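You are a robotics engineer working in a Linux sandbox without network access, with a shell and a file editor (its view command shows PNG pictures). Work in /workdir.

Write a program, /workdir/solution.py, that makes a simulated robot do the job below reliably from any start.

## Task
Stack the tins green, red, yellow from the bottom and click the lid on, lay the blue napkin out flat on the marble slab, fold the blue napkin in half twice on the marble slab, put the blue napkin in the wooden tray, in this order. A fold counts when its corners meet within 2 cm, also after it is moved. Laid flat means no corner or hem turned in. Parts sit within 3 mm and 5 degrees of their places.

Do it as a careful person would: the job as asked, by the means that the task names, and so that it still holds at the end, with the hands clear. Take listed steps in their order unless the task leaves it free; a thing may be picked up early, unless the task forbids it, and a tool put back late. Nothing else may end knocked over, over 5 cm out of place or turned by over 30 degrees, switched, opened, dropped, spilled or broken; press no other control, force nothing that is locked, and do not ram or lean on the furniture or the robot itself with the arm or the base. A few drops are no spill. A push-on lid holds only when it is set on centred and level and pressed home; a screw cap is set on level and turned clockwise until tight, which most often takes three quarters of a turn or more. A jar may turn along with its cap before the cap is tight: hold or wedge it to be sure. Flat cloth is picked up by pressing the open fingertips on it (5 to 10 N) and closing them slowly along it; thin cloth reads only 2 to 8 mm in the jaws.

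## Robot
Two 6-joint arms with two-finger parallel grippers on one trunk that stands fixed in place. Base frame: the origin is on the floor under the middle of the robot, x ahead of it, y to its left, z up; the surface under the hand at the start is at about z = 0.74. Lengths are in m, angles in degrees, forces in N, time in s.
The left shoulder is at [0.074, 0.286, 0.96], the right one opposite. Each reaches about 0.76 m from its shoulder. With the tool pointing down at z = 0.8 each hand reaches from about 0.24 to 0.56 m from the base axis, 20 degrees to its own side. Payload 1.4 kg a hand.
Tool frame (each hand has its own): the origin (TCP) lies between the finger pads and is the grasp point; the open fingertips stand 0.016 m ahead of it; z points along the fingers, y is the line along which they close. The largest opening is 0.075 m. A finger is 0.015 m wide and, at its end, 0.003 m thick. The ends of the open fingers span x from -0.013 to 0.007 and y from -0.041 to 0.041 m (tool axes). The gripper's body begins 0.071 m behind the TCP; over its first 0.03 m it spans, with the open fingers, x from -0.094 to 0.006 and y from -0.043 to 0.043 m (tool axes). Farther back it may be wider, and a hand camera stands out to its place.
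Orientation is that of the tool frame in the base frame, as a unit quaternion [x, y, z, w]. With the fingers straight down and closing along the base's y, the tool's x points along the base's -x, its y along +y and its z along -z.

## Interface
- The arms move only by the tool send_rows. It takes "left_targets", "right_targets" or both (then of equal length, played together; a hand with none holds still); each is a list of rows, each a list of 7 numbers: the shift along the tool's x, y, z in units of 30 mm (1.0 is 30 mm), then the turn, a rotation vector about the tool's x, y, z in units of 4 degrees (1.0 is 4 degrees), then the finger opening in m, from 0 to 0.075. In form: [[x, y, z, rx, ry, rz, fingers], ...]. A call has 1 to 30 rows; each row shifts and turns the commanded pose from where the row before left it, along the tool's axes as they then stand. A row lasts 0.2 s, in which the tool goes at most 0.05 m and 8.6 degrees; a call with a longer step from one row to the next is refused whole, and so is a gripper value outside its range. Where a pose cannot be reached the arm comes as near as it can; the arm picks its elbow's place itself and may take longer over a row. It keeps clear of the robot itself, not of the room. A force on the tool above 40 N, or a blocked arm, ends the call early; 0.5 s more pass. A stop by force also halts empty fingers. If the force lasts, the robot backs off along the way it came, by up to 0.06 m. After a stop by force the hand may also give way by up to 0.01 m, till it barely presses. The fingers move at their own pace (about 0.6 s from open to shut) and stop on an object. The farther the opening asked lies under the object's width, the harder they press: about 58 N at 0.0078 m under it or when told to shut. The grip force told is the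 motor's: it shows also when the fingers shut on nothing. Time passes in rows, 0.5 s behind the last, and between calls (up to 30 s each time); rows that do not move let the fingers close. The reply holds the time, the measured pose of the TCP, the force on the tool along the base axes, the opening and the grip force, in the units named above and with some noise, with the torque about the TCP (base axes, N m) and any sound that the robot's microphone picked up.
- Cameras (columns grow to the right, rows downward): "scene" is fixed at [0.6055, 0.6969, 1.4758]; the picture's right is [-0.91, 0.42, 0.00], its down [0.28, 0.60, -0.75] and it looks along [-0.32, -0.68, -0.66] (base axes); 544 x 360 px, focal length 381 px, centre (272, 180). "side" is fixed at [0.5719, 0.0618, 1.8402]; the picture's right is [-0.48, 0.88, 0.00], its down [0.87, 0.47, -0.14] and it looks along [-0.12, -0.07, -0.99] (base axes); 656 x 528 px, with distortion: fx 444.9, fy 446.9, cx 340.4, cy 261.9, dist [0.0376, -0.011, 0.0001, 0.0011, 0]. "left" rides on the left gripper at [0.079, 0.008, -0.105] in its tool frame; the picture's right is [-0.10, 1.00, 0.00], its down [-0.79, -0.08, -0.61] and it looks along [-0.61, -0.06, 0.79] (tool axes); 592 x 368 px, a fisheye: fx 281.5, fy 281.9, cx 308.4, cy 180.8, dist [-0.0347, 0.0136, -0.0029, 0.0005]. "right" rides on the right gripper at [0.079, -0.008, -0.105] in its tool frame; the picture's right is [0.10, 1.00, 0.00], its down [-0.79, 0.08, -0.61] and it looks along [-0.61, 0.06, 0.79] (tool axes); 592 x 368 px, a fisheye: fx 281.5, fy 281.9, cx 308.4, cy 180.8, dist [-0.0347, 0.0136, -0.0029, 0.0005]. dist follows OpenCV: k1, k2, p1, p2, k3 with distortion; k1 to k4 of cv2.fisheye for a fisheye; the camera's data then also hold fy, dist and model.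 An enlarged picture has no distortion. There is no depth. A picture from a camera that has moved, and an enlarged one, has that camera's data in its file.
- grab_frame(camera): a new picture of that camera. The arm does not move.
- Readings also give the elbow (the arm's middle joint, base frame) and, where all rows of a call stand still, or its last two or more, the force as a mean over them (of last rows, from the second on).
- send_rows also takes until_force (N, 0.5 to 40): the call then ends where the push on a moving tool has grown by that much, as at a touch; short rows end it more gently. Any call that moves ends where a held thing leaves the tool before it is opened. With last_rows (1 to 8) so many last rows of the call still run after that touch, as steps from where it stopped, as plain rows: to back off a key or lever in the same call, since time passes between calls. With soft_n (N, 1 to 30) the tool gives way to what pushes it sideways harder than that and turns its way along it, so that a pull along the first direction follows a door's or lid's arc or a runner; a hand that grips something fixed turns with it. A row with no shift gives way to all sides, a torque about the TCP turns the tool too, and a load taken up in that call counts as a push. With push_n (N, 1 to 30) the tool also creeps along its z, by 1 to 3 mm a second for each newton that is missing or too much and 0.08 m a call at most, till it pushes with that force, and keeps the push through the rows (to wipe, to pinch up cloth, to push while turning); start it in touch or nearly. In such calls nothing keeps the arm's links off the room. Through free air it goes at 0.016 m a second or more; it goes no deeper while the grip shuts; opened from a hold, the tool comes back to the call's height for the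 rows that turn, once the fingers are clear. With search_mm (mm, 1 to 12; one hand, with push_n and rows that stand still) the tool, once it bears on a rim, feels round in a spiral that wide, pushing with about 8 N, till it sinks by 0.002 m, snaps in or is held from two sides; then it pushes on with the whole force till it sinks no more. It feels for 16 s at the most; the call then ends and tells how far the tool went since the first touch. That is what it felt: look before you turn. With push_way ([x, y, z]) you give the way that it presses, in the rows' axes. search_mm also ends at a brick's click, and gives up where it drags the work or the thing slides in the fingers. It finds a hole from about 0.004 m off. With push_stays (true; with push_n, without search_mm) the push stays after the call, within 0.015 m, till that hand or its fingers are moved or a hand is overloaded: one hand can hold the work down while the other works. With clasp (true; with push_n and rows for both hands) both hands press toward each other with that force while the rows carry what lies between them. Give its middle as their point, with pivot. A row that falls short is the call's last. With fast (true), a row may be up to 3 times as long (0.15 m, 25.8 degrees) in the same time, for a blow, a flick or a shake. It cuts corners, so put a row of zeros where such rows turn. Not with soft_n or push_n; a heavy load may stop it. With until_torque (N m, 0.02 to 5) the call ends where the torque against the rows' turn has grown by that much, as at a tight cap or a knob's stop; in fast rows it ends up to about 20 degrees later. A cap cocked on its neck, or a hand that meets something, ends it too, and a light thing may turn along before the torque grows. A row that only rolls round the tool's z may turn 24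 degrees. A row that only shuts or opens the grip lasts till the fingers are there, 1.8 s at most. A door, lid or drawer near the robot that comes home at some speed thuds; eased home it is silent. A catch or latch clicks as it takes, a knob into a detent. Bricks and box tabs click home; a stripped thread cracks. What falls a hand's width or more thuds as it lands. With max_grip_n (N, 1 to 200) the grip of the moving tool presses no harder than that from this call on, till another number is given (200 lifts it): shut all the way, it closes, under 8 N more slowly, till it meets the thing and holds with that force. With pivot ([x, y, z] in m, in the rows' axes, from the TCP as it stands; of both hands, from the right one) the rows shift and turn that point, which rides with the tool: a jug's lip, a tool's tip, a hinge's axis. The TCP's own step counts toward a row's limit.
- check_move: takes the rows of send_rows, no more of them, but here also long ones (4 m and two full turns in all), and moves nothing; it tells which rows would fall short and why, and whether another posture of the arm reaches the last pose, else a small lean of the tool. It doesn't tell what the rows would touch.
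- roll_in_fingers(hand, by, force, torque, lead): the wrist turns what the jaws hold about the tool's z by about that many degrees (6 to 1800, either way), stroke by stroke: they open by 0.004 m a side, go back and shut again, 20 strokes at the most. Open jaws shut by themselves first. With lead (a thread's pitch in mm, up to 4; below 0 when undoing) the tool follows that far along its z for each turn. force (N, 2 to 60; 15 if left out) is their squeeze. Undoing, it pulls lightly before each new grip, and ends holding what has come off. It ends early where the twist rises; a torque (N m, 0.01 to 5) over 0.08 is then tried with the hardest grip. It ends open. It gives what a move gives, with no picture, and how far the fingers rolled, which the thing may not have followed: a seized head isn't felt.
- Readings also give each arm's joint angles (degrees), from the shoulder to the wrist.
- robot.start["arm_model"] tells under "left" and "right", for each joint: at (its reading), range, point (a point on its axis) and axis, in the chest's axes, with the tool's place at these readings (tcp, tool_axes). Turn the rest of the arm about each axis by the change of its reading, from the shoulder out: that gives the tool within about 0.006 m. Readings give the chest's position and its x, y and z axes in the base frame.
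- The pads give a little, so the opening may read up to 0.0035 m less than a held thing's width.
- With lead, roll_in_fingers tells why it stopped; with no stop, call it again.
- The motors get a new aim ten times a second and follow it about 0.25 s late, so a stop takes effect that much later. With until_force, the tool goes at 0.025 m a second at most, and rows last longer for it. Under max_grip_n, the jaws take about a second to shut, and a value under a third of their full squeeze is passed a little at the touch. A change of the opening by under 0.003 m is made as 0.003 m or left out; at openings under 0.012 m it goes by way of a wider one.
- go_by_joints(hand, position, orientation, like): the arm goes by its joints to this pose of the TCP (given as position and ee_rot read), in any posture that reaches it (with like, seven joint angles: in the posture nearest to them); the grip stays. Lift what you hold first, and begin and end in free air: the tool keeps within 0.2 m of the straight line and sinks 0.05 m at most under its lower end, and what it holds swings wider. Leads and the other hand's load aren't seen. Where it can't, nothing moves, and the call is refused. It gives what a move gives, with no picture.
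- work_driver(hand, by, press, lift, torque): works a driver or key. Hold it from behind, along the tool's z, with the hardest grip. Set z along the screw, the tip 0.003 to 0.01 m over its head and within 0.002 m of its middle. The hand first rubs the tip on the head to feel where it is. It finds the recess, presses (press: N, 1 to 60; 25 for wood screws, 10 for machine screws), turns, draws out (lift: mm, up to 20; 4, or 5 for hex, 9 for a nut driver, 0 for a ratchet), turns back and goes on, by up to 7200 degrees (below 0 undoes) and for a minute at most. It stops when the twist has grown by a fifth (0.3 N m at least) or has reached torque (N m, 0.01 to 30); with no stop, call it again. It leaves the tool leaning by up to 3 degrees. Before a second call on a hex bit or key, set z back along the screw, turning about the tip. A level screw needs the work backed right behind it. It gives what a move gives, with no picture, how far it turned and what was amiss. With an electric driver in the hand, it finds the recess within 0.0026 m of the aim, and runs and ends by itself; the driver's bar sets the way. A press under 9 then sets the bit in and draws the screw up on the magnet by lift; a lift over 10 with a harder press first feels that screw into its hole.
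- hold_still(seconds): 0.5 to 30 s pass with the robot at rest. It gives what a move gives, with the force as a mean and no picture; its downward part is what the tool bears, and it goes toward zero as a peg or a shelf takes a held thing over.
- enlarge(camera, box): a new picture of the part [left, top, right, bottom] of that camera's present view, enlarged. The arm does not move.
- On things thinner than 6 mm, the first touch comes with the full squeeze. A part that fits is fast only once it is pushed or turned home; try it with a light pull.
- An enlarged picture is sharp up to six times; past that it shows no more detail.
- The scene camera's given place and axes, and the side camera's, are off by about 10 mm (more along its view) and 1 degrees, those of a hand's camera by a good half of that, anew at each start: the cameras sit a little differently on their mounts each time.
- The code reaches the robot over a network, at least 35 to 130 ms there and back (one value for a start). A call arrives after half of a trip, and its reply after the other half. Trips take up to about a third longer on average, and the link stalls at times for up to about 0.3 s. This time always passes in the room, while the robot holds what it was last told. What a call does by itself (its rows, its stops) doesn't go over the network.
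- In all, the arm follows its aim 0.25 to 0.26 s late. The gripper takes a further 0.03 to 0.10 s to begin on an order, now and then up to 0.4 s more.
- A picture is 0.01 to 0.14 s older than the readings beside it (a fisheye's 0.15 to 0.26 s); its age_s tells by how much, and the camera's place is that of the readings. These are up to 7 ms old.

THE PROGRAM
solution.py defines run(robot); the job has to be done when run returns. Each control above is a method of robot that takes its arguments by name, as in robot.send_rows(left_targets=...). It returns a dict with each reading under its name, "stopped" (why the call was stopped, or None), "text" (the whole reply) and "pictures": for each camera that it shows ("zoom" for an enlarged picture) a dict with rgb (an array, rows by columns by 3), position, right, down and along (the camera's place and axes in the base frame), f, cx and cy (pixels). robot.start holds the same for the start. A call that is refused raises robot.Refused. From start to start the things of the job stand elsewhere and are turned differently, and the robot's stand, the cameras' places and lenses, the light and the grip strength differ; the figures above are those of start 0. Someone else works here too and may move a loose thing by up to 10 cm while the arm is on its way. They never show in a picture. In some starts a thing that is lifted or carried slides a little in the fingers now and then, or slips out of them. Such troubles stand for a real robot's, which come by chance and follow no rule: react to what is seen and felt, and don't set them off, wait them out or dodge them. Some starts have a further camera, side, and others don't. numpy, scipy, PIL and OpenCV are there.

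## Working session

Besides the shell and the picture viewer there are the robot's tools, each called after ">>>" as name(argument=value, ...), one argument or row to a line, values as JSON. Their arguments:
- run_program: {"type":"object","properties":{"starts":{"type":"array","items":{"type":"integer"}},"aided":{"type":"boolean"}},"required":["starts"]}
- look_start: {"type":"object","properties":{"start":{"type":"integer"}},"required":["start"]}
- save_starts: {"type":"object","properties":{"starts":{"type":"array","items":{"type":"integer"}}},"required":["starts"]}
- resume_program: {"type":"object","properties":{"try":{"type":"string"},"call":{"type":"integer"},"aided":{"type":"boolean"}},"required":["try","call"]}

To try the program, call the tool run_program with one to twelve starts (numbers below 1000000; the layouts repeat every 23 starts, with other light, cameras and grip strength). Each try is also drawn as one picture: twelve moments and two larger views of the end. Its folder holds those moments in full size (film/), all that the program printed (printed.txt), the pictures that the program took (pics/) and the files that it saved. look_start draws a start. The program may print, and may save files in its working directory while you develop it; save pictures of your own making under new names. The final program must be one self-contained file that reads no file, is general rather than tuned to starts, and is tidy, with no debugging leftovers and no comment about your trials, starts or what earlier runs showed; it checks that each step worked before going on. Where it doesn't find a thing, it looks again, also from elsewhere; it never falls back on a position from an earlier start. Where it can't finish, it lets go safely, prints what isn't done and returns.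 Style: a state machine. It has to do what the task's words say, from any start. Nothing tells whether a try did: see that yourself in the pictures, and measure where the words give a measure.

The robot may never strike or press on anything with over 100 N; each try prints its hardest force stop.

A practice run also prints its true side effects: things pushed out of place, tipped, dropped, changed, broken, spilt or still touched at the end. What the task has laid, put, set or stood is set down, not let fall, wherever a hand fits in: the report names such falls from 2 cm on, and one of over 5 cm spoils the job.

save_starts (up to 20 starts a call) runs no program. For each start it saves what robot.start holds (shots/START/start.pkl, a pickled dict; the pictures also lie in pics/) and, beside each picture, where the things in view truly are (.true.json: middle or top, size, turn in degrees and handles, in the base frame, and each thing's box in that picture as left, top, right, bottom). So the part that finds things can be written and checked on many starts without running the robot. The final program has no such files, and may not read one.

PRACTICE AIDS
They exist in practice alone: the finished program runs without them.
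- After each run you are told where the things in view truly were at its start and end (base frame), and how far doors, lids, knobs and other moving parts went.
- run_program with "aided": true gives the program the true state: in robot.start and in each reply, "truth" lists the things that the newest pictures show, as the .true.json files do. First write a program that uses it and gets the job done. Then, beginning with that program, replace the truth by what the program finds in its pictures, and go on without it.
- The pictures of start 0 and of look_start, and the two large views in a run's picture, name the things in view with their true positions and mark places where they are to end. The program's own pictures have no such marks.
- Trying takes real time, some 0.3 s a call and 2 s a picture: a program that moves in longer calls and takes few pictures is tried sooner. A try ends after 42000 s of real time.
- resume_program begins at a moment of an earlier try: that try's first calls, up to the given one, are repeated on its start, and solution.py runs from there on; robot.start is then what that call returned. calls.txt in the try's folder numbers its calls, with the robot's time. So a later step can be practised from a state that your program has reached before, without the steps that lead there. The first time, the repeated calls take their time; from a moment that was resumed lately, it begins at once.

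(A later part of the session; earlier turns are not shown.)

```bash
cd /workdir && cat src/f_job.py && cat dev/t_low.py && cat exp/loop.py && cat dev/x.sh
```

```text
# ---------------------------------------------------------------- the job

class Job:
    """The state machine: each state is a method that returns the name of the next one."""

    AFTER_SETBACK = {"calibrate": "calibrate", "find_parts": "find_parts", "move_part": "find_parts"}
    PATIENCE = {"calibrate": 4, "find_parts": 10, "fold_once": 8, "finish": 3}
    REMEDIES = ("scrape", "sweep", "scrape", "sweep", "scrape")
    MOST_PULLS = 4

    def __init__(self, robot):
        self.rig = Rig(robot)
        self.tiffin, self.napkin = Tiffin(self.rig), Napkin(self.rig)
        self.state, self.visits = "calibrate", collections.Counter()
        self.folds, self.draws, self.layings, self.remedies, self.pulls = 0, 0, 0, 0, 0

    def calibrate(self):
        self.rig.locate_slab()
        self.rig.calibrate()
        return "find_parts"

    def find_parts(self):
        if self.tiffin.next is None:
            return "find_napkin"
        self.tiffin.survey()
        return "move_part"

    def move_part(self):
        self.tiffin.move_next()
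        return "move_part" if self.tiffin.next else "find_napkin"

    def find_napkin(self):
        self.napkin.search()
        return self.next_for_napkin()

    def next_for_napkin(self):
        """The state that follows from how the napkin lies; a fold only counts while the napkin keeps its shape."""
        napkin = self.napkin
        if self.folds == 2 and napkin.is_quartered():
            napkin.locate_tray()
            if napkin.is_in_tray():
                return "finish"
            return "tuck_in" if self.rig.tray.beyond(napkin.cloth.centre) < -0.055 else "line_up"
        if self.folds == 1 and napkin.is_halved():
            return "fold_twice" if napkin.overhangs() else "slide_out"
        self.folds = 0
        if napkin.is_flat():
            if napkin.slack_line() and self.pulls < self.MOST_PULLS:
                return "smooth" if self.pulls or napkin.lies_at(napkin.board) else "slide_to_board"
            return "fold_once" if napkin.lies_at(napkin.mat) and napkin.is_on_slab() else "slide_to_mat"
        if napkin.is_nearly_flat() and self.remedies < len(self.REMEDIES):
            self.remedies += 1
            return self.REMEDIES[self.remedies - 1]
        if napkin.shows_near_hem() and not napkin.is_folded() and self.layings < 2:
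            return "lay_flat"
        return "draw_out" if napkin.is_in_reach() else "fetch"

    def fetch(self):
        self.napkin.fetch()
        return "find_napkin"

    def draw_out(self):
        stays_doubled = self.draws % 3 == 2 or self.layings and self.napkin.cloth.share < 0.55
        self.draws, self.layings, self.remedies, self.pulls = self.draws + 1, 0, 0, 0
        self.napkin.draw_out(peel=stays_doubled)
        return "stretch"

    def stretch(self):
        self.napkin.stretch()
        return self.next_for_napkin()

    def lay_flat(self):
        self.layings, self.remedies, self.pulls = self.layings + 1, 0, 0
        self.napkin.lay_flat()
        return self.next_for_napkin()

    def scrape(self):
        self.napkin.scrape()
        return self.next_for_napkin()

    def sweep(self):
        self.napkin.sweep()
        return self.next_for_napkin()

    def slide_to_board(self):
        self.napkin.slide_to(self.napkin.board, self.napkin.skew_to(self.rig.slab))
        return self.next_for_napkin()

    def smooth(self):
        self.pulls += 1
        self.napkin.smooth()
        return self.next_for_napkin()

    def slide_to_mat(self):
        self.pulls = self.MOST_PULLS
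        self.napkin.slide_to(self.napkin.mat, self.napkin.skew_to(self.rig.slab))
        return self.next_for_napkin()

    def fold_once(self):
        self.folds = 1 if self.napkin.fold_once() <= FOLD_TOLERANCE else 0
        return self.next_for_napkin()

    def slide_out(self):
        self.napkin.slide_out()
        return self.next_for_napkin()

    def fold_twice(self):
        self.folds = 2 if self.napkin.fold_twice() <= FOLD_TOLERANCE else 0
        return self.next_for_napkin()

    def line_up(self):
        if self.rig.slab.beyond(self.napkin.cloth.centre) < -0.04:
            self.napkin.line_up()
        return "put_away" if self.napkin.is_quartered() else "find_napkin"

    def put_away(self):
        self.folds = 2 if self.napkin.put_away() <= FOLD_TOLERANCE else 0
        return self.next_for_napkin()

    def tuck_in(self):
        self.napkin.slide_to(self.rig.tray.centre, self.napkin.skew_to(self.rig.tray), 10)
        return self.next_for_napkin()

    def finish(self):
        for arm in self.rig.arms:
            self.rig.rest(arm)
        return "done"

    def step(self):
        """Runs one state; after a setback the hands put down what they hold, and the robot looks again."""
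        try:
            self.state = getattr(self, self.state)()
        except (Setback, self.rig.robot.Refused) as setback:
            self.report(setback)
            self.state = self.AFTER_SETBACK.get(self.state, "find_napkin")
            with contextlib.suppress(Setback, self.rig.robot.Refused):
                self.tiffin.put_back()
                self.napkin.put_down()

    def report(self, setback):
        print(f"Setback in {self.state}: {setback}")

    def left_to_do(self):
        stacking = ["click the lid on" if name == "lid" else f"stack the {name} tin" for name in PARTS[len(self.tiffin.stack):]]
        folding = ["lay the napkin flat and fold it", "fold the napkin a second time", "put the napkin in the tray"]
        return stacking + folding[self.folds:]

    def run(self):
        while self.state != "done" and self.visits[self.state] < self.PATIENCE.get(self.state, 30):
            self.visits[self.state] += 1
            self.step()
        if self.state == "done":
            print("The job is done.")
            return
        with contextlib.suppress(Setback, self.rig.robot.Refused):
            self.finish()
        print("Not done: " + "; ".join(self.left_to_do()) + ".")


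def run(robot):
    Job(robot).run()
from lib import *
mm=lambda x:(np.array(x)*1e3).round().astype(int).tolist()
ims=[]
for r,k in(('219',701),('217',667),('196',429),('193',429)):
    d=views(r,k,k)[0]; v=d['v']; sl=d['slab']; T=d['truth']; im=u8(v.rgb); im[v.free==0]//=2
    tc=sl.centre+(np.array(T['blue napkin']['own_corners'])-T['marble slab']['top'])@yawed(sl.yaw).T
    for p in v.project(sl.outline(20)): cv2.circle(im,tuple(np.clip(p,-99,9999).astype(int).tolist()),2,(255,0,0),-1)
    for p in v.project(tc): cv2.circle(im,tuple(np.clip(p,-99,9999).astype(int).tolist()),3,(0,255,0),-1)
    low=tc[np.argsort(tc[:,2])[0]]; c=Cloth(Plan(at_height(low+[0.06,0.06,0],sl.centre[2]),0.12,0.001),[v])
    for p in v.project(c.outline): cv2.circle(im,tuple(np.clip(p,-99,9999).astype(int).tolist()),1,(255,255,0),-1)
    print(r,v.size,v.focal,'eye',mm(v.eye-low),len(slab_edges(v,sl,0.02))); ims.append(im)
save('v',montage(ims,2,800,600))
FOLD_TOLERANCE=0.02; LIMIT=1e9; SOFT,HARD=3600,5400
def main(job):
    el=lambda:time.time()-SPY.t0; errors=0
    while job.state!='done' and el()<HARD+500*(job.folds>0) and errors<5 and job.visits['find_parts']<10:
        s=job.state; job.visits[s]+=1
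        try:
            job.step()
            if s in('fold_once','slide_out','fold_twice','line_up','put_away') and job.state!='find_napkin':
                fixed('scene',job.napkin.cloth.centre,0.14 if s in('fold_once','slide_out') else 0.1,s); spread4(s)
            if job.state=='finish' and el()<SOFT:
                log('AGAIN'); job.folds=0; job.state=job.next_for_napkin()
        except Exception: log(traceback.format_exc()); errors+=1; job.state='find_napkin'
#!/bin/bash
cd /workdir; dev/mkexp.sh src/*.py dev/hooks.py dev/jobhooks.py dev/clothhooks.py "$@"
```

```bash
cd /workdir && cat src/b3_napkin.py src/e_cloth.py
```

```text
# ---------------------------------------------------------------- seeing the napkin and the tray

def looks_like_tray(rgb):
    red, green, blue = np.moveaxis(rgb, -1, 0)
    return (green - blue < 0.49 * (red - blue)) & (red > 1.25 * blue) & (green > 0.42 * red) & (red > 40)


def find_tray(view, around):
    """The tray's place near a point, on that level, and how well a reddish square fits there."""
    plan = Plan(around, 0.3, 0.002)
    rgb = view.sample(plan.points)
    napkin = morph(blueness(rgb) > 0.16, cv2.MORPH_CLOSE, 8)
    votes = np.where(looks_like_tray(rgb) | napkin, 1.0 - 0.3 * napkin, -1.0 * (looks_like_wood(rgb) | looks_like_marble(rgb)))
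    return best_square(plan, votes * view.shows(plan.points), TRAY_SIDE)


def blueness(rgb):
    return np.log((rgb[..., 2] + 12) / (rgb[..., 0] + 12))


def tints(views, points, unseen=0.0):
    """The blueness at points, each from the first view that shows it."""
    found = np.select([view.shows(points) for view in views], [blueness(view.sample(points)) for view in views], unseen)
    return np.clip(found, -0.18, 0.3).astype(np.float32)


def nearest_stripe(views, point, across):
    """The shift from a point to the middle of the nearest of the stripes that lie side by side along a direction."""
    steps, between_colours = np.arange(-62, 63) / 2000, 0.09
    strip = point + steps[:, None, None] * across + np.linspace(-0.012, 0.012, 25)[:, None] * np.cross(UP, across)
    paleness = between_colours - tints(views, strip, between_colours).mean(1)
    shifts = steps[np.abs(steps) <= CHECK_PITCH / 2]
    stripes = np.maximum(STRIPE_WIDTH - np.abs(wrap(steps - shifts[:, None], CHECK_PITCH)), 0)
    return shifts[np.argmax(stripes @ (paleness * np.hanning(len(steps))))] * across


def morph(mask, operation, radius):
    kernel = cv2.getStructuringElement(cv2.MORPH_ELLIPSE, (2 * radius + 1, 2 * radius + 1))
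    return cv2.morphologyEx(mask.astype(np.uint8), operation, kernel) > 0


def weave_of(blue, mask):
    """The local direction of the check, as complex numbers with four times its bearing."""
    down, across = np.gradient(cv2.GaussianBlur(blue.astype(np.float32), (0, 0), 2))
    weights = np.hypot(down, across) * morph(mask, cv2.MORPH_ERODE, 4)
    angles = 4 * np.arctan2(down, across)
    real, imaginary, total = (cv2.GaussianBlur(weights * part, (0, 0), 14) for part in (np.cos(angles), np.sin(angles), 1))
    return (real + 1j * imaginary) / (total + 1e-4)


def fit_line(points, start, end, doubt=0.02):
    """Shifts the ends of a stretch sideways, by about doubt at most, onto the line that most of the points follow."""
    along = unit(level(end - start))
    across = np.cross(UP, along)
    shares = (points - start) @ along / norm(level(end - start))
    shifts = consensus(np.c_[1 - shares, shares], (points - start) @ across, np.ones(len(points)), np.full(2, doubt), 0.003)
    return np.array([start, end]) + shifts[:, None] * across


def legs_of(corners):
    """For each corner of a four-sided figure, the directions of its sides: lengthwise, then across."""
    return unit(corners[[[1, 3], [0, 2], [3, 1], [2, 0]]] - corners[:, None])


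class Cloth:
    """The napkin's silhouette on a plan with millimetre cells, pieced together from views."""

    def __init__(self, plan, views):
        self.plan, self.views = plan, views
        shown, blue, stripes = np.zeros((3, *plan.points.shape[:2]), bool)
        for view in views:
            rgb, fresh = view.sample(plan.points), view.shows(plan.points) & ~shown
            tint = cv2.GaussianBlur(blueness(rgb), (0, 0), 1)
            blue |= morph(fresh & (tint > 0.16) & (rgb[..., 2] > rgb[..., 0] + 14), cv2.MORPH_OPEN, 1)
            stripes |= fresh & (tint > -0.115) & (rgb[..., 0] < view.glare)
            shown |= fresh
        stripes = morph(stripes & morph(blue, cv2.MORPH_DILATE, 9), cv2.MORPH_OPEN, 2)
        labels, _ = ndimage.label(ndimage.binary_fill_holes(morph(blue | stripes, cv2.MORPH_CLOSE, 9)))
        self.mask = mask = (labels > 0) & (labels == np.bincount(labels.ravel(), blue.ravel()).argmax())
        self.share = mask.sum() * (plan.cell / NAPKIN_SIDE) ** 2
        if self.share < 0.03:
            raise Setback("the napkin is not in sight")
        self.centre = plan.points[mask].mean(0)
        self.hidden = plan.points[morph(mask, cv2.MORPH_DILATE, 12) & ~shown][::40]
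        columns, rows = cv2.findContours(mask.astype(np.uint8), cv2.RETR_EXTERNAL, cv2.CHAIN_APPROX_NONE)[0][0][::3, 0].T
        weave = weave_of(blue, mask)
        self.evenness = abs(weave[mask].mean())
        border, weave = plan.points[rows, columns], weave[rows, columns]
        inward = unit(np.cross(np.roll(border, -6, 0) - np.roll(border, 6, 0), UP))
        behind, ahead = (unit(level(np.roll(border, steps, 0) - border)) for steps in (12, -12))
        hemness, *leg_fits = (np.real(weave * np.exp(-4j * bearing(way))) for way in (inward, behind, ahead))
        cornerness = np.maximum(np.min(leg_fits, axis=0), 0) * np.cross(behind, ahead)[:, 2]
        in_view = morph(shown, cv2.MORPH_ERODE, 6)[rows, columns]
        if in_view.sum() < 20:
            raise Setback("the napkin's edge is not in sight")
        self.outline, self.inward, self.hemness, self.cornerness = (part[in_view] for part in (border, inward, hemness, cornerness))

    def near_hem(self):
        """The right and left end of the longest straight hem that faces the robot."""
        facing = (self.inward[:, 0] > 0.6) & (self.hemness > 0.2)
        if facing.sum() >= 20:
            points = self.outline[facing]
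            start, end = fit_line(points, *(np.median(points, 0) + [[0, -0.15, 0], [0, 0.15, 0]]), 0.08)
            along = unit(end - start)
            places, offsets = np.array([along, np.cross(along, UP)]) @ (self.outline - start).T
            hem = places[facing & (np.abs(offsets) < 0.012) & (np.abs(self.inward @ along) < 0.4)]
            if len(hem) >= 20:
                places = places[(np.abs(offsets) < 0.015) & (places > hem.min() - 0.025) & (places < hem.max() + 0.025)]
                return start + np.array([[places.min()], [places.max()]]) * along
        return np.array([self.centre, self.centre])

    def box(self):
        """The corners of the smallest rectangle round the outline: near right, far right, far left, near left."""
        box = self.plan.place(cv2.boxPoints(cv2.minAreaRect(self.plan.cells(self.outline).astype(np.float32))))
        return at_height(box[np.argsort(bearing(box - box.mean(0)))], self.centre[2])

    def corners(self):
        """The corners of the best four-sided figure, in the same order."""
        lines = []
        for start, end in zip(self.box, np.roll(self.box, -1, 0)):
            inward = np.cross(UP, unit(end - start))
            points = self.outline[(self.inward @ inward > 0.8) & ((self.outline - start) @ inward < 0.05)]
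            lines.append(np.cross(*at_height(fit_line(points, start, end), 1.0)))
        crossings = np.cross(np.roll(lines, 1, 0), lines)
        crossings = at_height(crossings / crossings[:, 2:], self.centre[2])
        return np.array([self.sharpen(*corner) for corner in zip(crossings, legs_of(crossings))])

    def sharpen(self, corner, legs):
        """Moves a corner to where the stretches of the outline next to it would meet."""
        for _ in range(2):
            places = ((self.outline - corner) @ np.linalg.pinv(legs)).T
            beside = (np.abs(places) < 0.015) & (np.abs(places[::-1] - 0.025) < 0.011)
            corner = corner + (np.array([np.median(np.r_[off[near], 0]) for off, near in zip(places, beside)]) + 0.0007) @ legs
        return corner

    def tip(self, index):
        """The point of the outline that sticks out most at a corner."""
        return self.outline[np.argmin(self.outline @ legs_of(self.corners)[index].sum(0))]

    def hem_tint(self, inward):
        return np.median(tints(self.views, self.outline[self.inward @ inward > 0.9] + STRIPE_WIDTH / 2 * inward))

    def gaps(self, points):
        """How far points lie from the outline."""
        return cdist(points[:, :2], self.outline[:, :2]).min(1)


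class Swatch:
    """The look of the napkin at one of its corners, by which that corner is found again."""

    def __init__(self, views, corner, legs):
        self.tints = self.sample(views, corner, legs, 0, 48)

    @staticmethod
    def sample(views, corner, legs, first, last):
        """The tints on a millimetre grid along a corner's legs."""
        points = corner + np.dstack(np.meshgrid(*[np.arange(first, last) / 1000] * 2)) @ legs
        return cv2.GaussianBlur(tints(views, points), (0, 0), 1.5)

    def find(self, views, guess, legs):
        """The corner's place, from 10 mm outside of a guess to 20 mm inside, and how well it fits."""
        _, fit, _, cell = cv2.minMaxLoc(cv2.matchTemplate(self.sample(views, guess, legs, -10, 68), self.tints, cv2.TM_CCOEFF_NORMED))
        return guess + (np.array(cell) - 10) / 1000 @ legs, fit


# ---------------------------------------------------------------- handling cloth

@dataclass
class Bite:
    """A pinch at the cloth's edge: the point on the edge, the direction into the cloth, and how much that direction matters."""
    edge: np.ndarray
    inward: np.ndarray
    keenness: float = 3.0
    depth: float = 0.028
    dip: float = np.radians(2)
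    later: callable = lambda poses, yaws: 0

    @classmethod
    def astride(cls, point, across, width, keenness=30.0):
        """A pinch with both fingertips on the cloth, which raises a ridge through a point."""
        return cls(point - (width / 2 - 0.01) * across, across, keenness, width - 0.01, 0.0)

    @property
    def width(self):
        return self.depth + 0.01

    @property
    def middle(self):
        return self.edge + (self.depth - self.width / 2) * self.inward


def drape(start, end, curve=1.25):
    """Points from a high start to a low end along which hanging cloth is laid out without slack."""
    heights = np.linspace(1, 0, 7)[:, None]
    return end + level(start - end) * heights ** curve + (start - end) * UP * heights


def flap_pose(tip, onward, side, slant, angle):
    """The pose of a hand, its camera to one side, that took cloth at a slant to the onward direction and has turned it over by an angle."""
    upright = hand_pose(tip, bearing(onward) + side * np.pi / 2, np.clip(slant, -1, 1), bearing(onward) + np.pi / 2)
    return pose(turn((angle - np.pi / 2)[..., None] * np.cross(UP, onward)) @ upright[..., :3, :3], tip)


class ClothHands:
    """Pinching cloth up, carrying it and letting it go, with one hand or both."""

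    def __init__(self, rig):
        self.rig = rig
        self.holders, self.misses = [], 0

    # ------------------------------------------------------------ planning

    def pinch_options(self, arm, bite, other_balls):
        """The cheapest hand poses for a bite, the outer fingertip a little the lower, and their costs."""
        rolls, tilts = np.radians(combinations(np.arange(-112.5, 113, 7.5), np.arange(-42, 46, 6)))
        yaws = arm.outward(bite.middle) + rolls + wrap(bearing(bite.inward) - arm.outward(bite.middle), np.radians(7.5))
        fingertips = bite.middle + np.array([-1, 1])[:, None, None] * bite.width / 2 * heading(yaws + np.pi / 2)
        surfaces = self.rig.on_surface(np.concatenate([fingertips + offset for offset in ring(0, 0.012, 4)]))[..., 2]
        lowest_edge = np.clip(0.05 * tilts, -0.008, 0.006)[:, None] * AHEAD
        middles = at_height(fingertips.mean(0), surfaces.max(0) + bite.width / 2 * np.sin(bite.dip))
        poses = hand_pose(middles, yaws, tilts) @ pose(np.eye(3), -lowest_edge)
        poses[:, :3, :3] = turn(bite.dip * np.cross(bite.inward, UP)) @ poses[:, :3, :3]
        askew = wrap(yaws + np.pi / 2 - bearing(bite.inward), np.pi)
        costs = (sum(self.rig.strain(arm, shifted(poses, lift * UP), 0.04, other_balls=other_balls) for lift in (0, 0.035))
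                 + bite.keenness * askew ** 2 + bite.later(poses, yaws) + tilts ** 2 + 0.02 * rolls ** 2 + 200 * np.ptp(surfaces, axis=0))
        cheapest = np.argsort(costs)[:100]
        return poses[cheapest], costs[cheapest]

    def plan_pinches(self, bites):
        """A pose for each hand's bite, and their cost."""
        other_balls = NO_ARM if len(bites) == 2 else None
        poses, costs = zip(*(self.pinch_options(arm, bite, other_balls) for arm, bite in bites.items()))
        total = costs[0]
        if len(bites) == 2:
            first, second = (arm.balls(arm.solve(options)[0], 0.04) for arm, options in zip(bites, poses))
            apart = arms_apart(first[:, None], second)
            total = costs[0][:, None] + costs[1] + np.where(apart > 0.012, np.maximum(1 - apart / 0.04, 0), np.inf)
        picks = np.unravel_index(total.argmin(), total.shape)
        return {arm: options[pick] for arm, options, pick in zip(bites, poses, picks)}, total.min()

    @staticmethod
    def overturn(arm, goal, twist):
        """The cost of pinching so that the wrist is overturned once it has made a twist on its way to a goal."""
        return lambda poses, yaws: 3 * np.maximum(np.abs(yaws + twist - arm.outward(goal)) - 1.85, 0) ** 2

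    def stiff_carry(self, arm, way, turned):
        """The cost of pinching so that the hand, once turned, cannot keep its attitude along a way."""
        return lambda poses, yaws: 3 * np.minimum(self.rig.strain(arm, pose(turned @ poses[:, :3, :3], way[:, None]), 0.025, (), NO_ARM), 2).mean(0)

    def nearest_route(self, arm, wishes, other_balls=None, rigour=5):
        """Hand poses at the wished places; where reach and room demand it they lean about the held edge, or else wring it."""
        steps = np.array([-75, -58, -42, -28, -16, -7, 0, 7, 16, 28, 42, 58, 75])
        rolls, slants, leans = np.radians(combinations(steps[1:-1], steps, np.arange(-78, 79, 13)))
        closing = wishes[:, None, :3, 1]
        turns = yawed(rolls) @ turn(leans[:, None] * unit(np.cross(UP, closing))) @ turn(slants[:, None] * closing)
        options = pose(turns @ wishes[:, None, :3, :3], wishes[:, None, :3, 3])
        late = 8 * np.linspace(0, 1, len(wishes))[:, None] ** 8
        costs = (0.5 + late) * leans ** 2 + (rigour + late) * (rolls ** 2 + slants ** 2) + 100 * (arm.chain.solve(options)[1] < 0)
        kept = np.arange(len(wishes))[:, None], np.argsort(costs)[:, :600]
        costs = costs[kept] + 3 * self.rig.strain(arm, options[kept], 0.025, other_balls=other_balls)
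        return self.rig.cheapest_route(arm, options[kept], costs, arm.pose)

    def nearest_routes(self, wishes, rigour):
        """The same for all holding hands, which keep clear of each other."""
        plans = []
        for order in itertools.permutations(wishes):
            routes, total, balls = {}, 0.0, None if len(wishes) == 1 else NO_ARM
            for arm in order:
                routes[arm], cost = self.nearest_route(arm, wishes[arm], balls, rigour)
                total, balls = total + cost, arm.balls(arm.solve(routes[arm])[0], 0.025)[:, None]
            plans.append((routes, total))
        routes, total = min(plans, key=lambda plan: plan[1])
        if np.isinf(total):
            raise Setback("no free way for the napkin")
        return routes

    def plan_carry(self, ways, twist, lean, rigour):
        """Routes through each hand's points; the hands turn by twist and end leaning into the last leg."""
        ways = {arm: np.array([arm.tip, *way]) for arm, way in ways.items()}
        legs = np.diff(list(ways.values()), axis=1)
        counts = np.ceil(norm(legs).max(0) / 0.044).astype(int)
        shares = np.linspace(0, 1, counts.sum() + 1)[1:]
        lean_axis = np.cross(UP, unit(level(legs[:, -1].sum(0))))
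        turns = turn(lean * shares[:, None] ** 2 * lean_axis) @ yawed(twist * np.minimum(2 * shares, 1))
        wishes = {arm: pose(turns @ arm.pose[:3, :3],
                            np.concatenate([np.linspace(a, b, n + 1)[1:] for a, b, n in zip(way, way[1:], counts)]))
                  for arm, way in ways.items()}
        return self.nearest_routes(wishes, rigour)

    # ------------------------------------------------------------ doing

    @staticmethod
    def holds_cloth(arm):
        return 0.0008 < arm.opening < 0.02

    def check_hold(self, arms):
        if not all(map(self.holds_cloth, arms)):
            raise Setback("the napkin slipped from the fingers")

    def touch(self, bites, force, misfit=lambda arm: np.zeros(3)):
        """Presses each hand's fingertips on the cloth at its bite, and again while misfit asks for a shift."""
        rig = self.rig
        for other in map(rig.other, reversed(bites)):
            if other not in self.holders:
                rig.rest(other)
        poses, cost = self.plan_pinches(bites)
        if np.isinf(cost):
            raise Setback("the napkin cannot be reached there")
        for arm, target in poses.items():
            rig.travel(arm, shifted(target, 0.035 * UP - 0.025 * target[:3, 2]), bites[arm].width)
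        over = {arm: shifted(target, 0.007 * UP) for arm, target in poses.items()}
        rig.follow({arm: [shifted(target, 0.025 * UP), target] for arm, target in over.items()}, 0.015)
        for leeway in (0.0016, 0.0016, 0.0021, 0.0026, np.inf):
            rig.settle(over, 0.0012, 3)
            rig.press(dict.fromkeys(over, -force * UP), 2, 0.006)
            shifts = {arm: misfit(arm) for arm in over}
            over = {arm: shifted(over[arm], shift) for arm, shift in shifts.items() if norm(shift) > leeway}
            if not over:
                break
            rig.follow({arm: [shifted(arm.pose, 0.012 * UP), target] for arm, target in over.items()}, 0.015)

    def pinch(self, bites):
        """Shuts the fingertips slowly along the cloth, the inner ones staying put; after a miss they press harder."""
        rig = self.rig
        self.touch(bites, 6 + 2 * (self.misses % 3))
        self.holders += bites
        rig.press({arm: 1.5 * bite.inward for arm, bite in bites.items()}, 1)
        shut = np.r_[np.linspace(0, 0.65, 7)[1:], 1]
        try:
            rig.send({arm: arm.shifted_aims(shut[:, None] * bite.width / 2 * bite.inward) for arm, bite in bites.items()},
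                     {arm: (1 - shut) * bite.width for arm, bite in bites.items()})
        except Setback:
            rig.set_jaws(dict.fromkeys(bites, 0.0))
        self.misses = 0 if all(map(self.holds_cloth, bites)) else self.misses + 1
        if self.misses:
            self.release(bites)
            raise Setback("the cloth did not come up between the fingers")

    def gather(self, bites, lift=0.0):
        """Raises a ridge between the pressing fingertips and shuts them on it, lifted by so much; a ridge that bunches is spread again."""
        rig = self.rig
        pressed = {arm: [arm.aim] * 4 for arm in bites}

        def brush(first, last):
            rig.send(pressed, {arm: np.linspace(first, last, 4) * bite.width for arm, bite in bites.items()})

        self.holders += bites
        try:
            brush(0.825, 0.3)
        except Setback:
            brush(0.3, 0.3)
        if lift:
            rig.send({arm: [arm.solve(shifted(arm.pose, lift * UP))[0]] * 2 for arm in bites})
        rig.set_jaws(dict.fromkeys(bites, 0.0))
        if not all(self.holds_cloth(arm) and arm.opening < 0.0066 for arm in bites):
            self.holders = []
            brush(0.3, 1)
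            self.withdraw(bites)
            raise Setback("the cloth did not come up in a clean ridge")

    def pull_apart(self, spots, growth):
        """Presses both hands' shut fingertips on the cloth and draws them apart till their span has grown by so much."""
        rig = self.rig
        outward = {arm: unit(level(spot - spots[rig.other(arm)])) for arm, spot in spots.items()}
        self.touch({arm: Bite.astride(spot, outward[arm], 0.0, 0.3) for arm, spot in spots.items()}, 6)
        span = norm(rig.left.tip - rig.right.tip) + growth
        for friction, most in (0.01, 0.025), *[(0.002, 0.007)] * 3:
            lack = span - norm(rig.left.tip - rig.right.tip)
            if lack > 0.002:
                steps = np.linspace(0, min(lack / 2 + friction, most), 4)[1:, None]
                rig.send({arm: arm.shifted_aims(steps * outward[arm]) for arm in spots})
        rig.swing({arm: arm.solve(shifted(arm.pose, 0.002 * UP))[0] for arm in spots}, 0.015)
        self.withdraw(spots)

    def scoop(self, arm, corner, legs, goal):
        """Takes a corner that overhangs the slab by its faces, so that it can be turned over ahead onto a goal; returns the grip's slant."""
        rig, gape = self.rig, 0.03
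        depth = min(0.015, 0.72 * (rig.slab.beyond(corner) - 0.003))
        sides, slants = combinations([-1, 1], np.radians(np.arange(20, 71, 5)))
        pointings = bearing(legs[0]) + slants
        grips = hand_pose(corner + 0.0115 * legs.sum(0) + 0.005 * UP, pointings + sides * np.pi / 2, np.radians(62), pointings)
        unders = pose(grips[:, :3, :3], at_height(corner + depth * legs.sum(0), rig.table)) @ pose(np.eye(3), -gape / 2 * sides[:, None] * LEFT)
        readies = shifted(unders, 0.003 * UP - 0.035 * heading(pointings))
        ends = flap_pose(goal + 0.015 * UP, AHEAD, sides, slants, np.radians(np.arange(70, 121, 5))[:, None])
        rig.rest(rig.other(arm))
        costs = (rig.strain(arm, shifted(np.array([unders, readies]), 0.04 * UP), gape).sum(0)
                 - 0.3 * (arm.solve(ends)[1] > 4).sum(0) + 1.2 * np.abs(slants - 0.8))
        if np.isinf(costs.min()):
            raise Setback("the napkin's corner cannot be reached there")
        best = costs.argmin()
        ready, under, grip = readies[best], unders[best], grips[best]
        rig.travel(arm, shifted(ready, 0.05 * UP), gape)
        rig.follow({arm: [shifted(ready, 0.01 * UP), ready]}, 0.015)
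        rig.settle({arm: ready}, 0.0012, 3)
        rig.send({arm: arm.pushing(blend(shifted(ready, -0.004 * UP), under, np.linspace(0, 1, 13)), -2.5 * UP)})
        self.holders.append(arm)
        rig.send({arm: [arm.solve(grip)[0]] * 2}, {arm: gape * np.array([0.7, 0.45])})
        rig.settle({arm: grip}, 0.0012, 3)
        rig.set_jaws({arm: 0.0})
        if not 0.0014 < arm.opening < 0.0066:
            self.release([arm])
            raise Setback("the fingers did not catch both layers")
        return slants[best]

    def sweep(self, arm, spot, outward):
        """Pins the cloth at a spot with one fingertip while the other, a little higher, brushes outward over it."""
        bite = Bite(spot, -outward, 10.0, 0.004, np.radians(-2))
        openings = np.linspace(bite.width, JAW_OPEN, 10)[1:]
        self.touch({arm: bite}, 4)
        self.rig.send({arm: arm.shifted_aims(0.6 * (openings - bite.width)[:, None] * outward)}, {arm: openings})
        self.withdraw([arm])

    def carry(self, ways, twist=0.0, lean=0.0, pace=0.03, rigour=5):
        """Takes the holding hands through their points, pausing at the top."""
        routes = self.plan_carry(ways, twist, lean, rigour)
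        heights = np.mean(list(routes.values()), axis=0)[:, 2, 3]
        stops = sorted({0, 1 + heights.argmax(), len(heights)})
        for first, last in zip(stops, stops[1:]):
            self.rig.follow({arm: route[first:last] for arm, route in routes.items()}, pace)
            self.check_hold(ways)

    def turn_over(self, origins, slants, onward, pace, stations):
        """Takes an end, which each hand took at a slant to the onward direction, through stations: how far onward
        and up from each hand's origin, and by how many degrees it is turned over."""
        steps, angles = np.array(stations)[:, :2] @ [onward, UP], np.radians(stations)[:, 2]
        sides = {arm: -np.sign(arm.pose[:3, 1] @ yawed(slant) @ onward) for arm, slant in slants.items()}
        routes = self.nearest_routes({arm: flap_pose(origins[arm] + steps, onward, sides[arm], slants[arm], angles) for arm in sides}, 10)
        self.rig.follow(routes, pace)
        self.check_hold(routes)

    def release(self, arms):
        """Opens the jaws and draws the fingers out backwards."""
        rig, arms = self.rig, list(arms)
        self.holders = [arm for arm in self.holders if arm not in arms]
        rig.set_jaws(dict.fromkeys(arms, 0.025))
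        self.withdraw(arms)

    def withdraw(self, arms):
        steps = np.array([[0, 0.002], [0.012, 0.002], [0.024, 0.002], [0.035, 0.004], [0.04, 0.015], [0.04, 0.035]])
        self.rig.follow({arm: self.nearest_route(arm, shifted(arm.pose, steps @ [-arm.pose[:3, 2], UP]))[0]
                         for arm in arms}, 0.014)

    def plan_slide(self, arm, start, goal, twist, facing, leads):
        """The cost of sliding cloth with an arm, that arm, and its hand's poses."""
        rig, best_lead = self.rig, leads[0]
        yaws, tilts, leads = combinations(facing + np.radians(np.arange(0, 360, 15)), np.radians(np.arange(-40, 41, 10)), leads)
        shares = np.linspace(0, 1, int(max(norm(goal - start) / 0.014, abs(twist) / 0.08)) + 4)[:, None]
        chords = shares * np.sinc(shares * twist / 2 / np.pi) / np.sinc(twist / 2 / np.pi)
        middles = start + chords[..., None] * (yawed((shares - 1) * twist / 2) @ (goal - start))
        tips = middles + leads[:, None] * heading(facing + shares * twist)
        floor = rig.on_surface(goal)[2]
        poses = hand_pose(at_height(tips, floor + 0.006), yaws + shares * twist, tilts)
        stations = poses[np.linspace(0, len(poses) - 1, 5).astype(int)]
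        costs = (sum(rig.strain(arm, shifted(stations, lift * UP), JAW_OPEN, (), NO_ARM).sum(0) for lift in (0, 0.035))
                 + 2 * wrap(yaws - facing, np.pi) ** 2 + tilts ** 2 + 30 * np.abs(leads - best_lead)
                 + 10 * (rig.on_surface(tips + ring(0, 0.015, 4)[:, None, None])[..., 2] != floor).any(1).mean(0))
        return costs.min(), arm, poses[:, costs.argmin()]

    def slide(self, start, goal, twist, facing, leads, force=6):
        """Moves flat cloth like a sheet, its middle from start to goal, under open fingertips that face a bearing.

        They press at one of the leads ahead of its middle, the first if they can.
        """
        rig = self.rig
        cost, arm, poses = min((self.plan_slide(arm, start, goal, twist, facing, leads) for arm in rig.arms), key=lambda plan: plan[0])
        if np.isinf(cost):
            raise Setback("the napkin cannot be slid there")
        rig.rest(rig.other(arm))
        rig.travel(arm, shifted(poses[0], 0.035 * UP))
        rig.go(arm, poses[0], 0.015)
        rig.settle({arm: poses[0]}, 0.0015, 2)
        rig.press({arm: -force * UP}, 3)
        track, touched = arm.pushing(poses, -force * UP), arm.tip
        rig.send({arm: track[1:] - track[0] + arm.aim})
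        lag = level(poses[-1, :3, 3] - poses[0, :3, 3] + touched - arm.tip)
        rig.swing({arm: arm.aim + arm.pushing(shifted(poses[-1], lag), -force * UP) - track[-1]}, 0.012)
        rig.swing({arm: arm.solve(shifted(arm.pose, 0.002 * UP))[0]}, 0.015)
        rig.go(arm, shifted(poses[-1], 0.035 * UP), 0.015)
```

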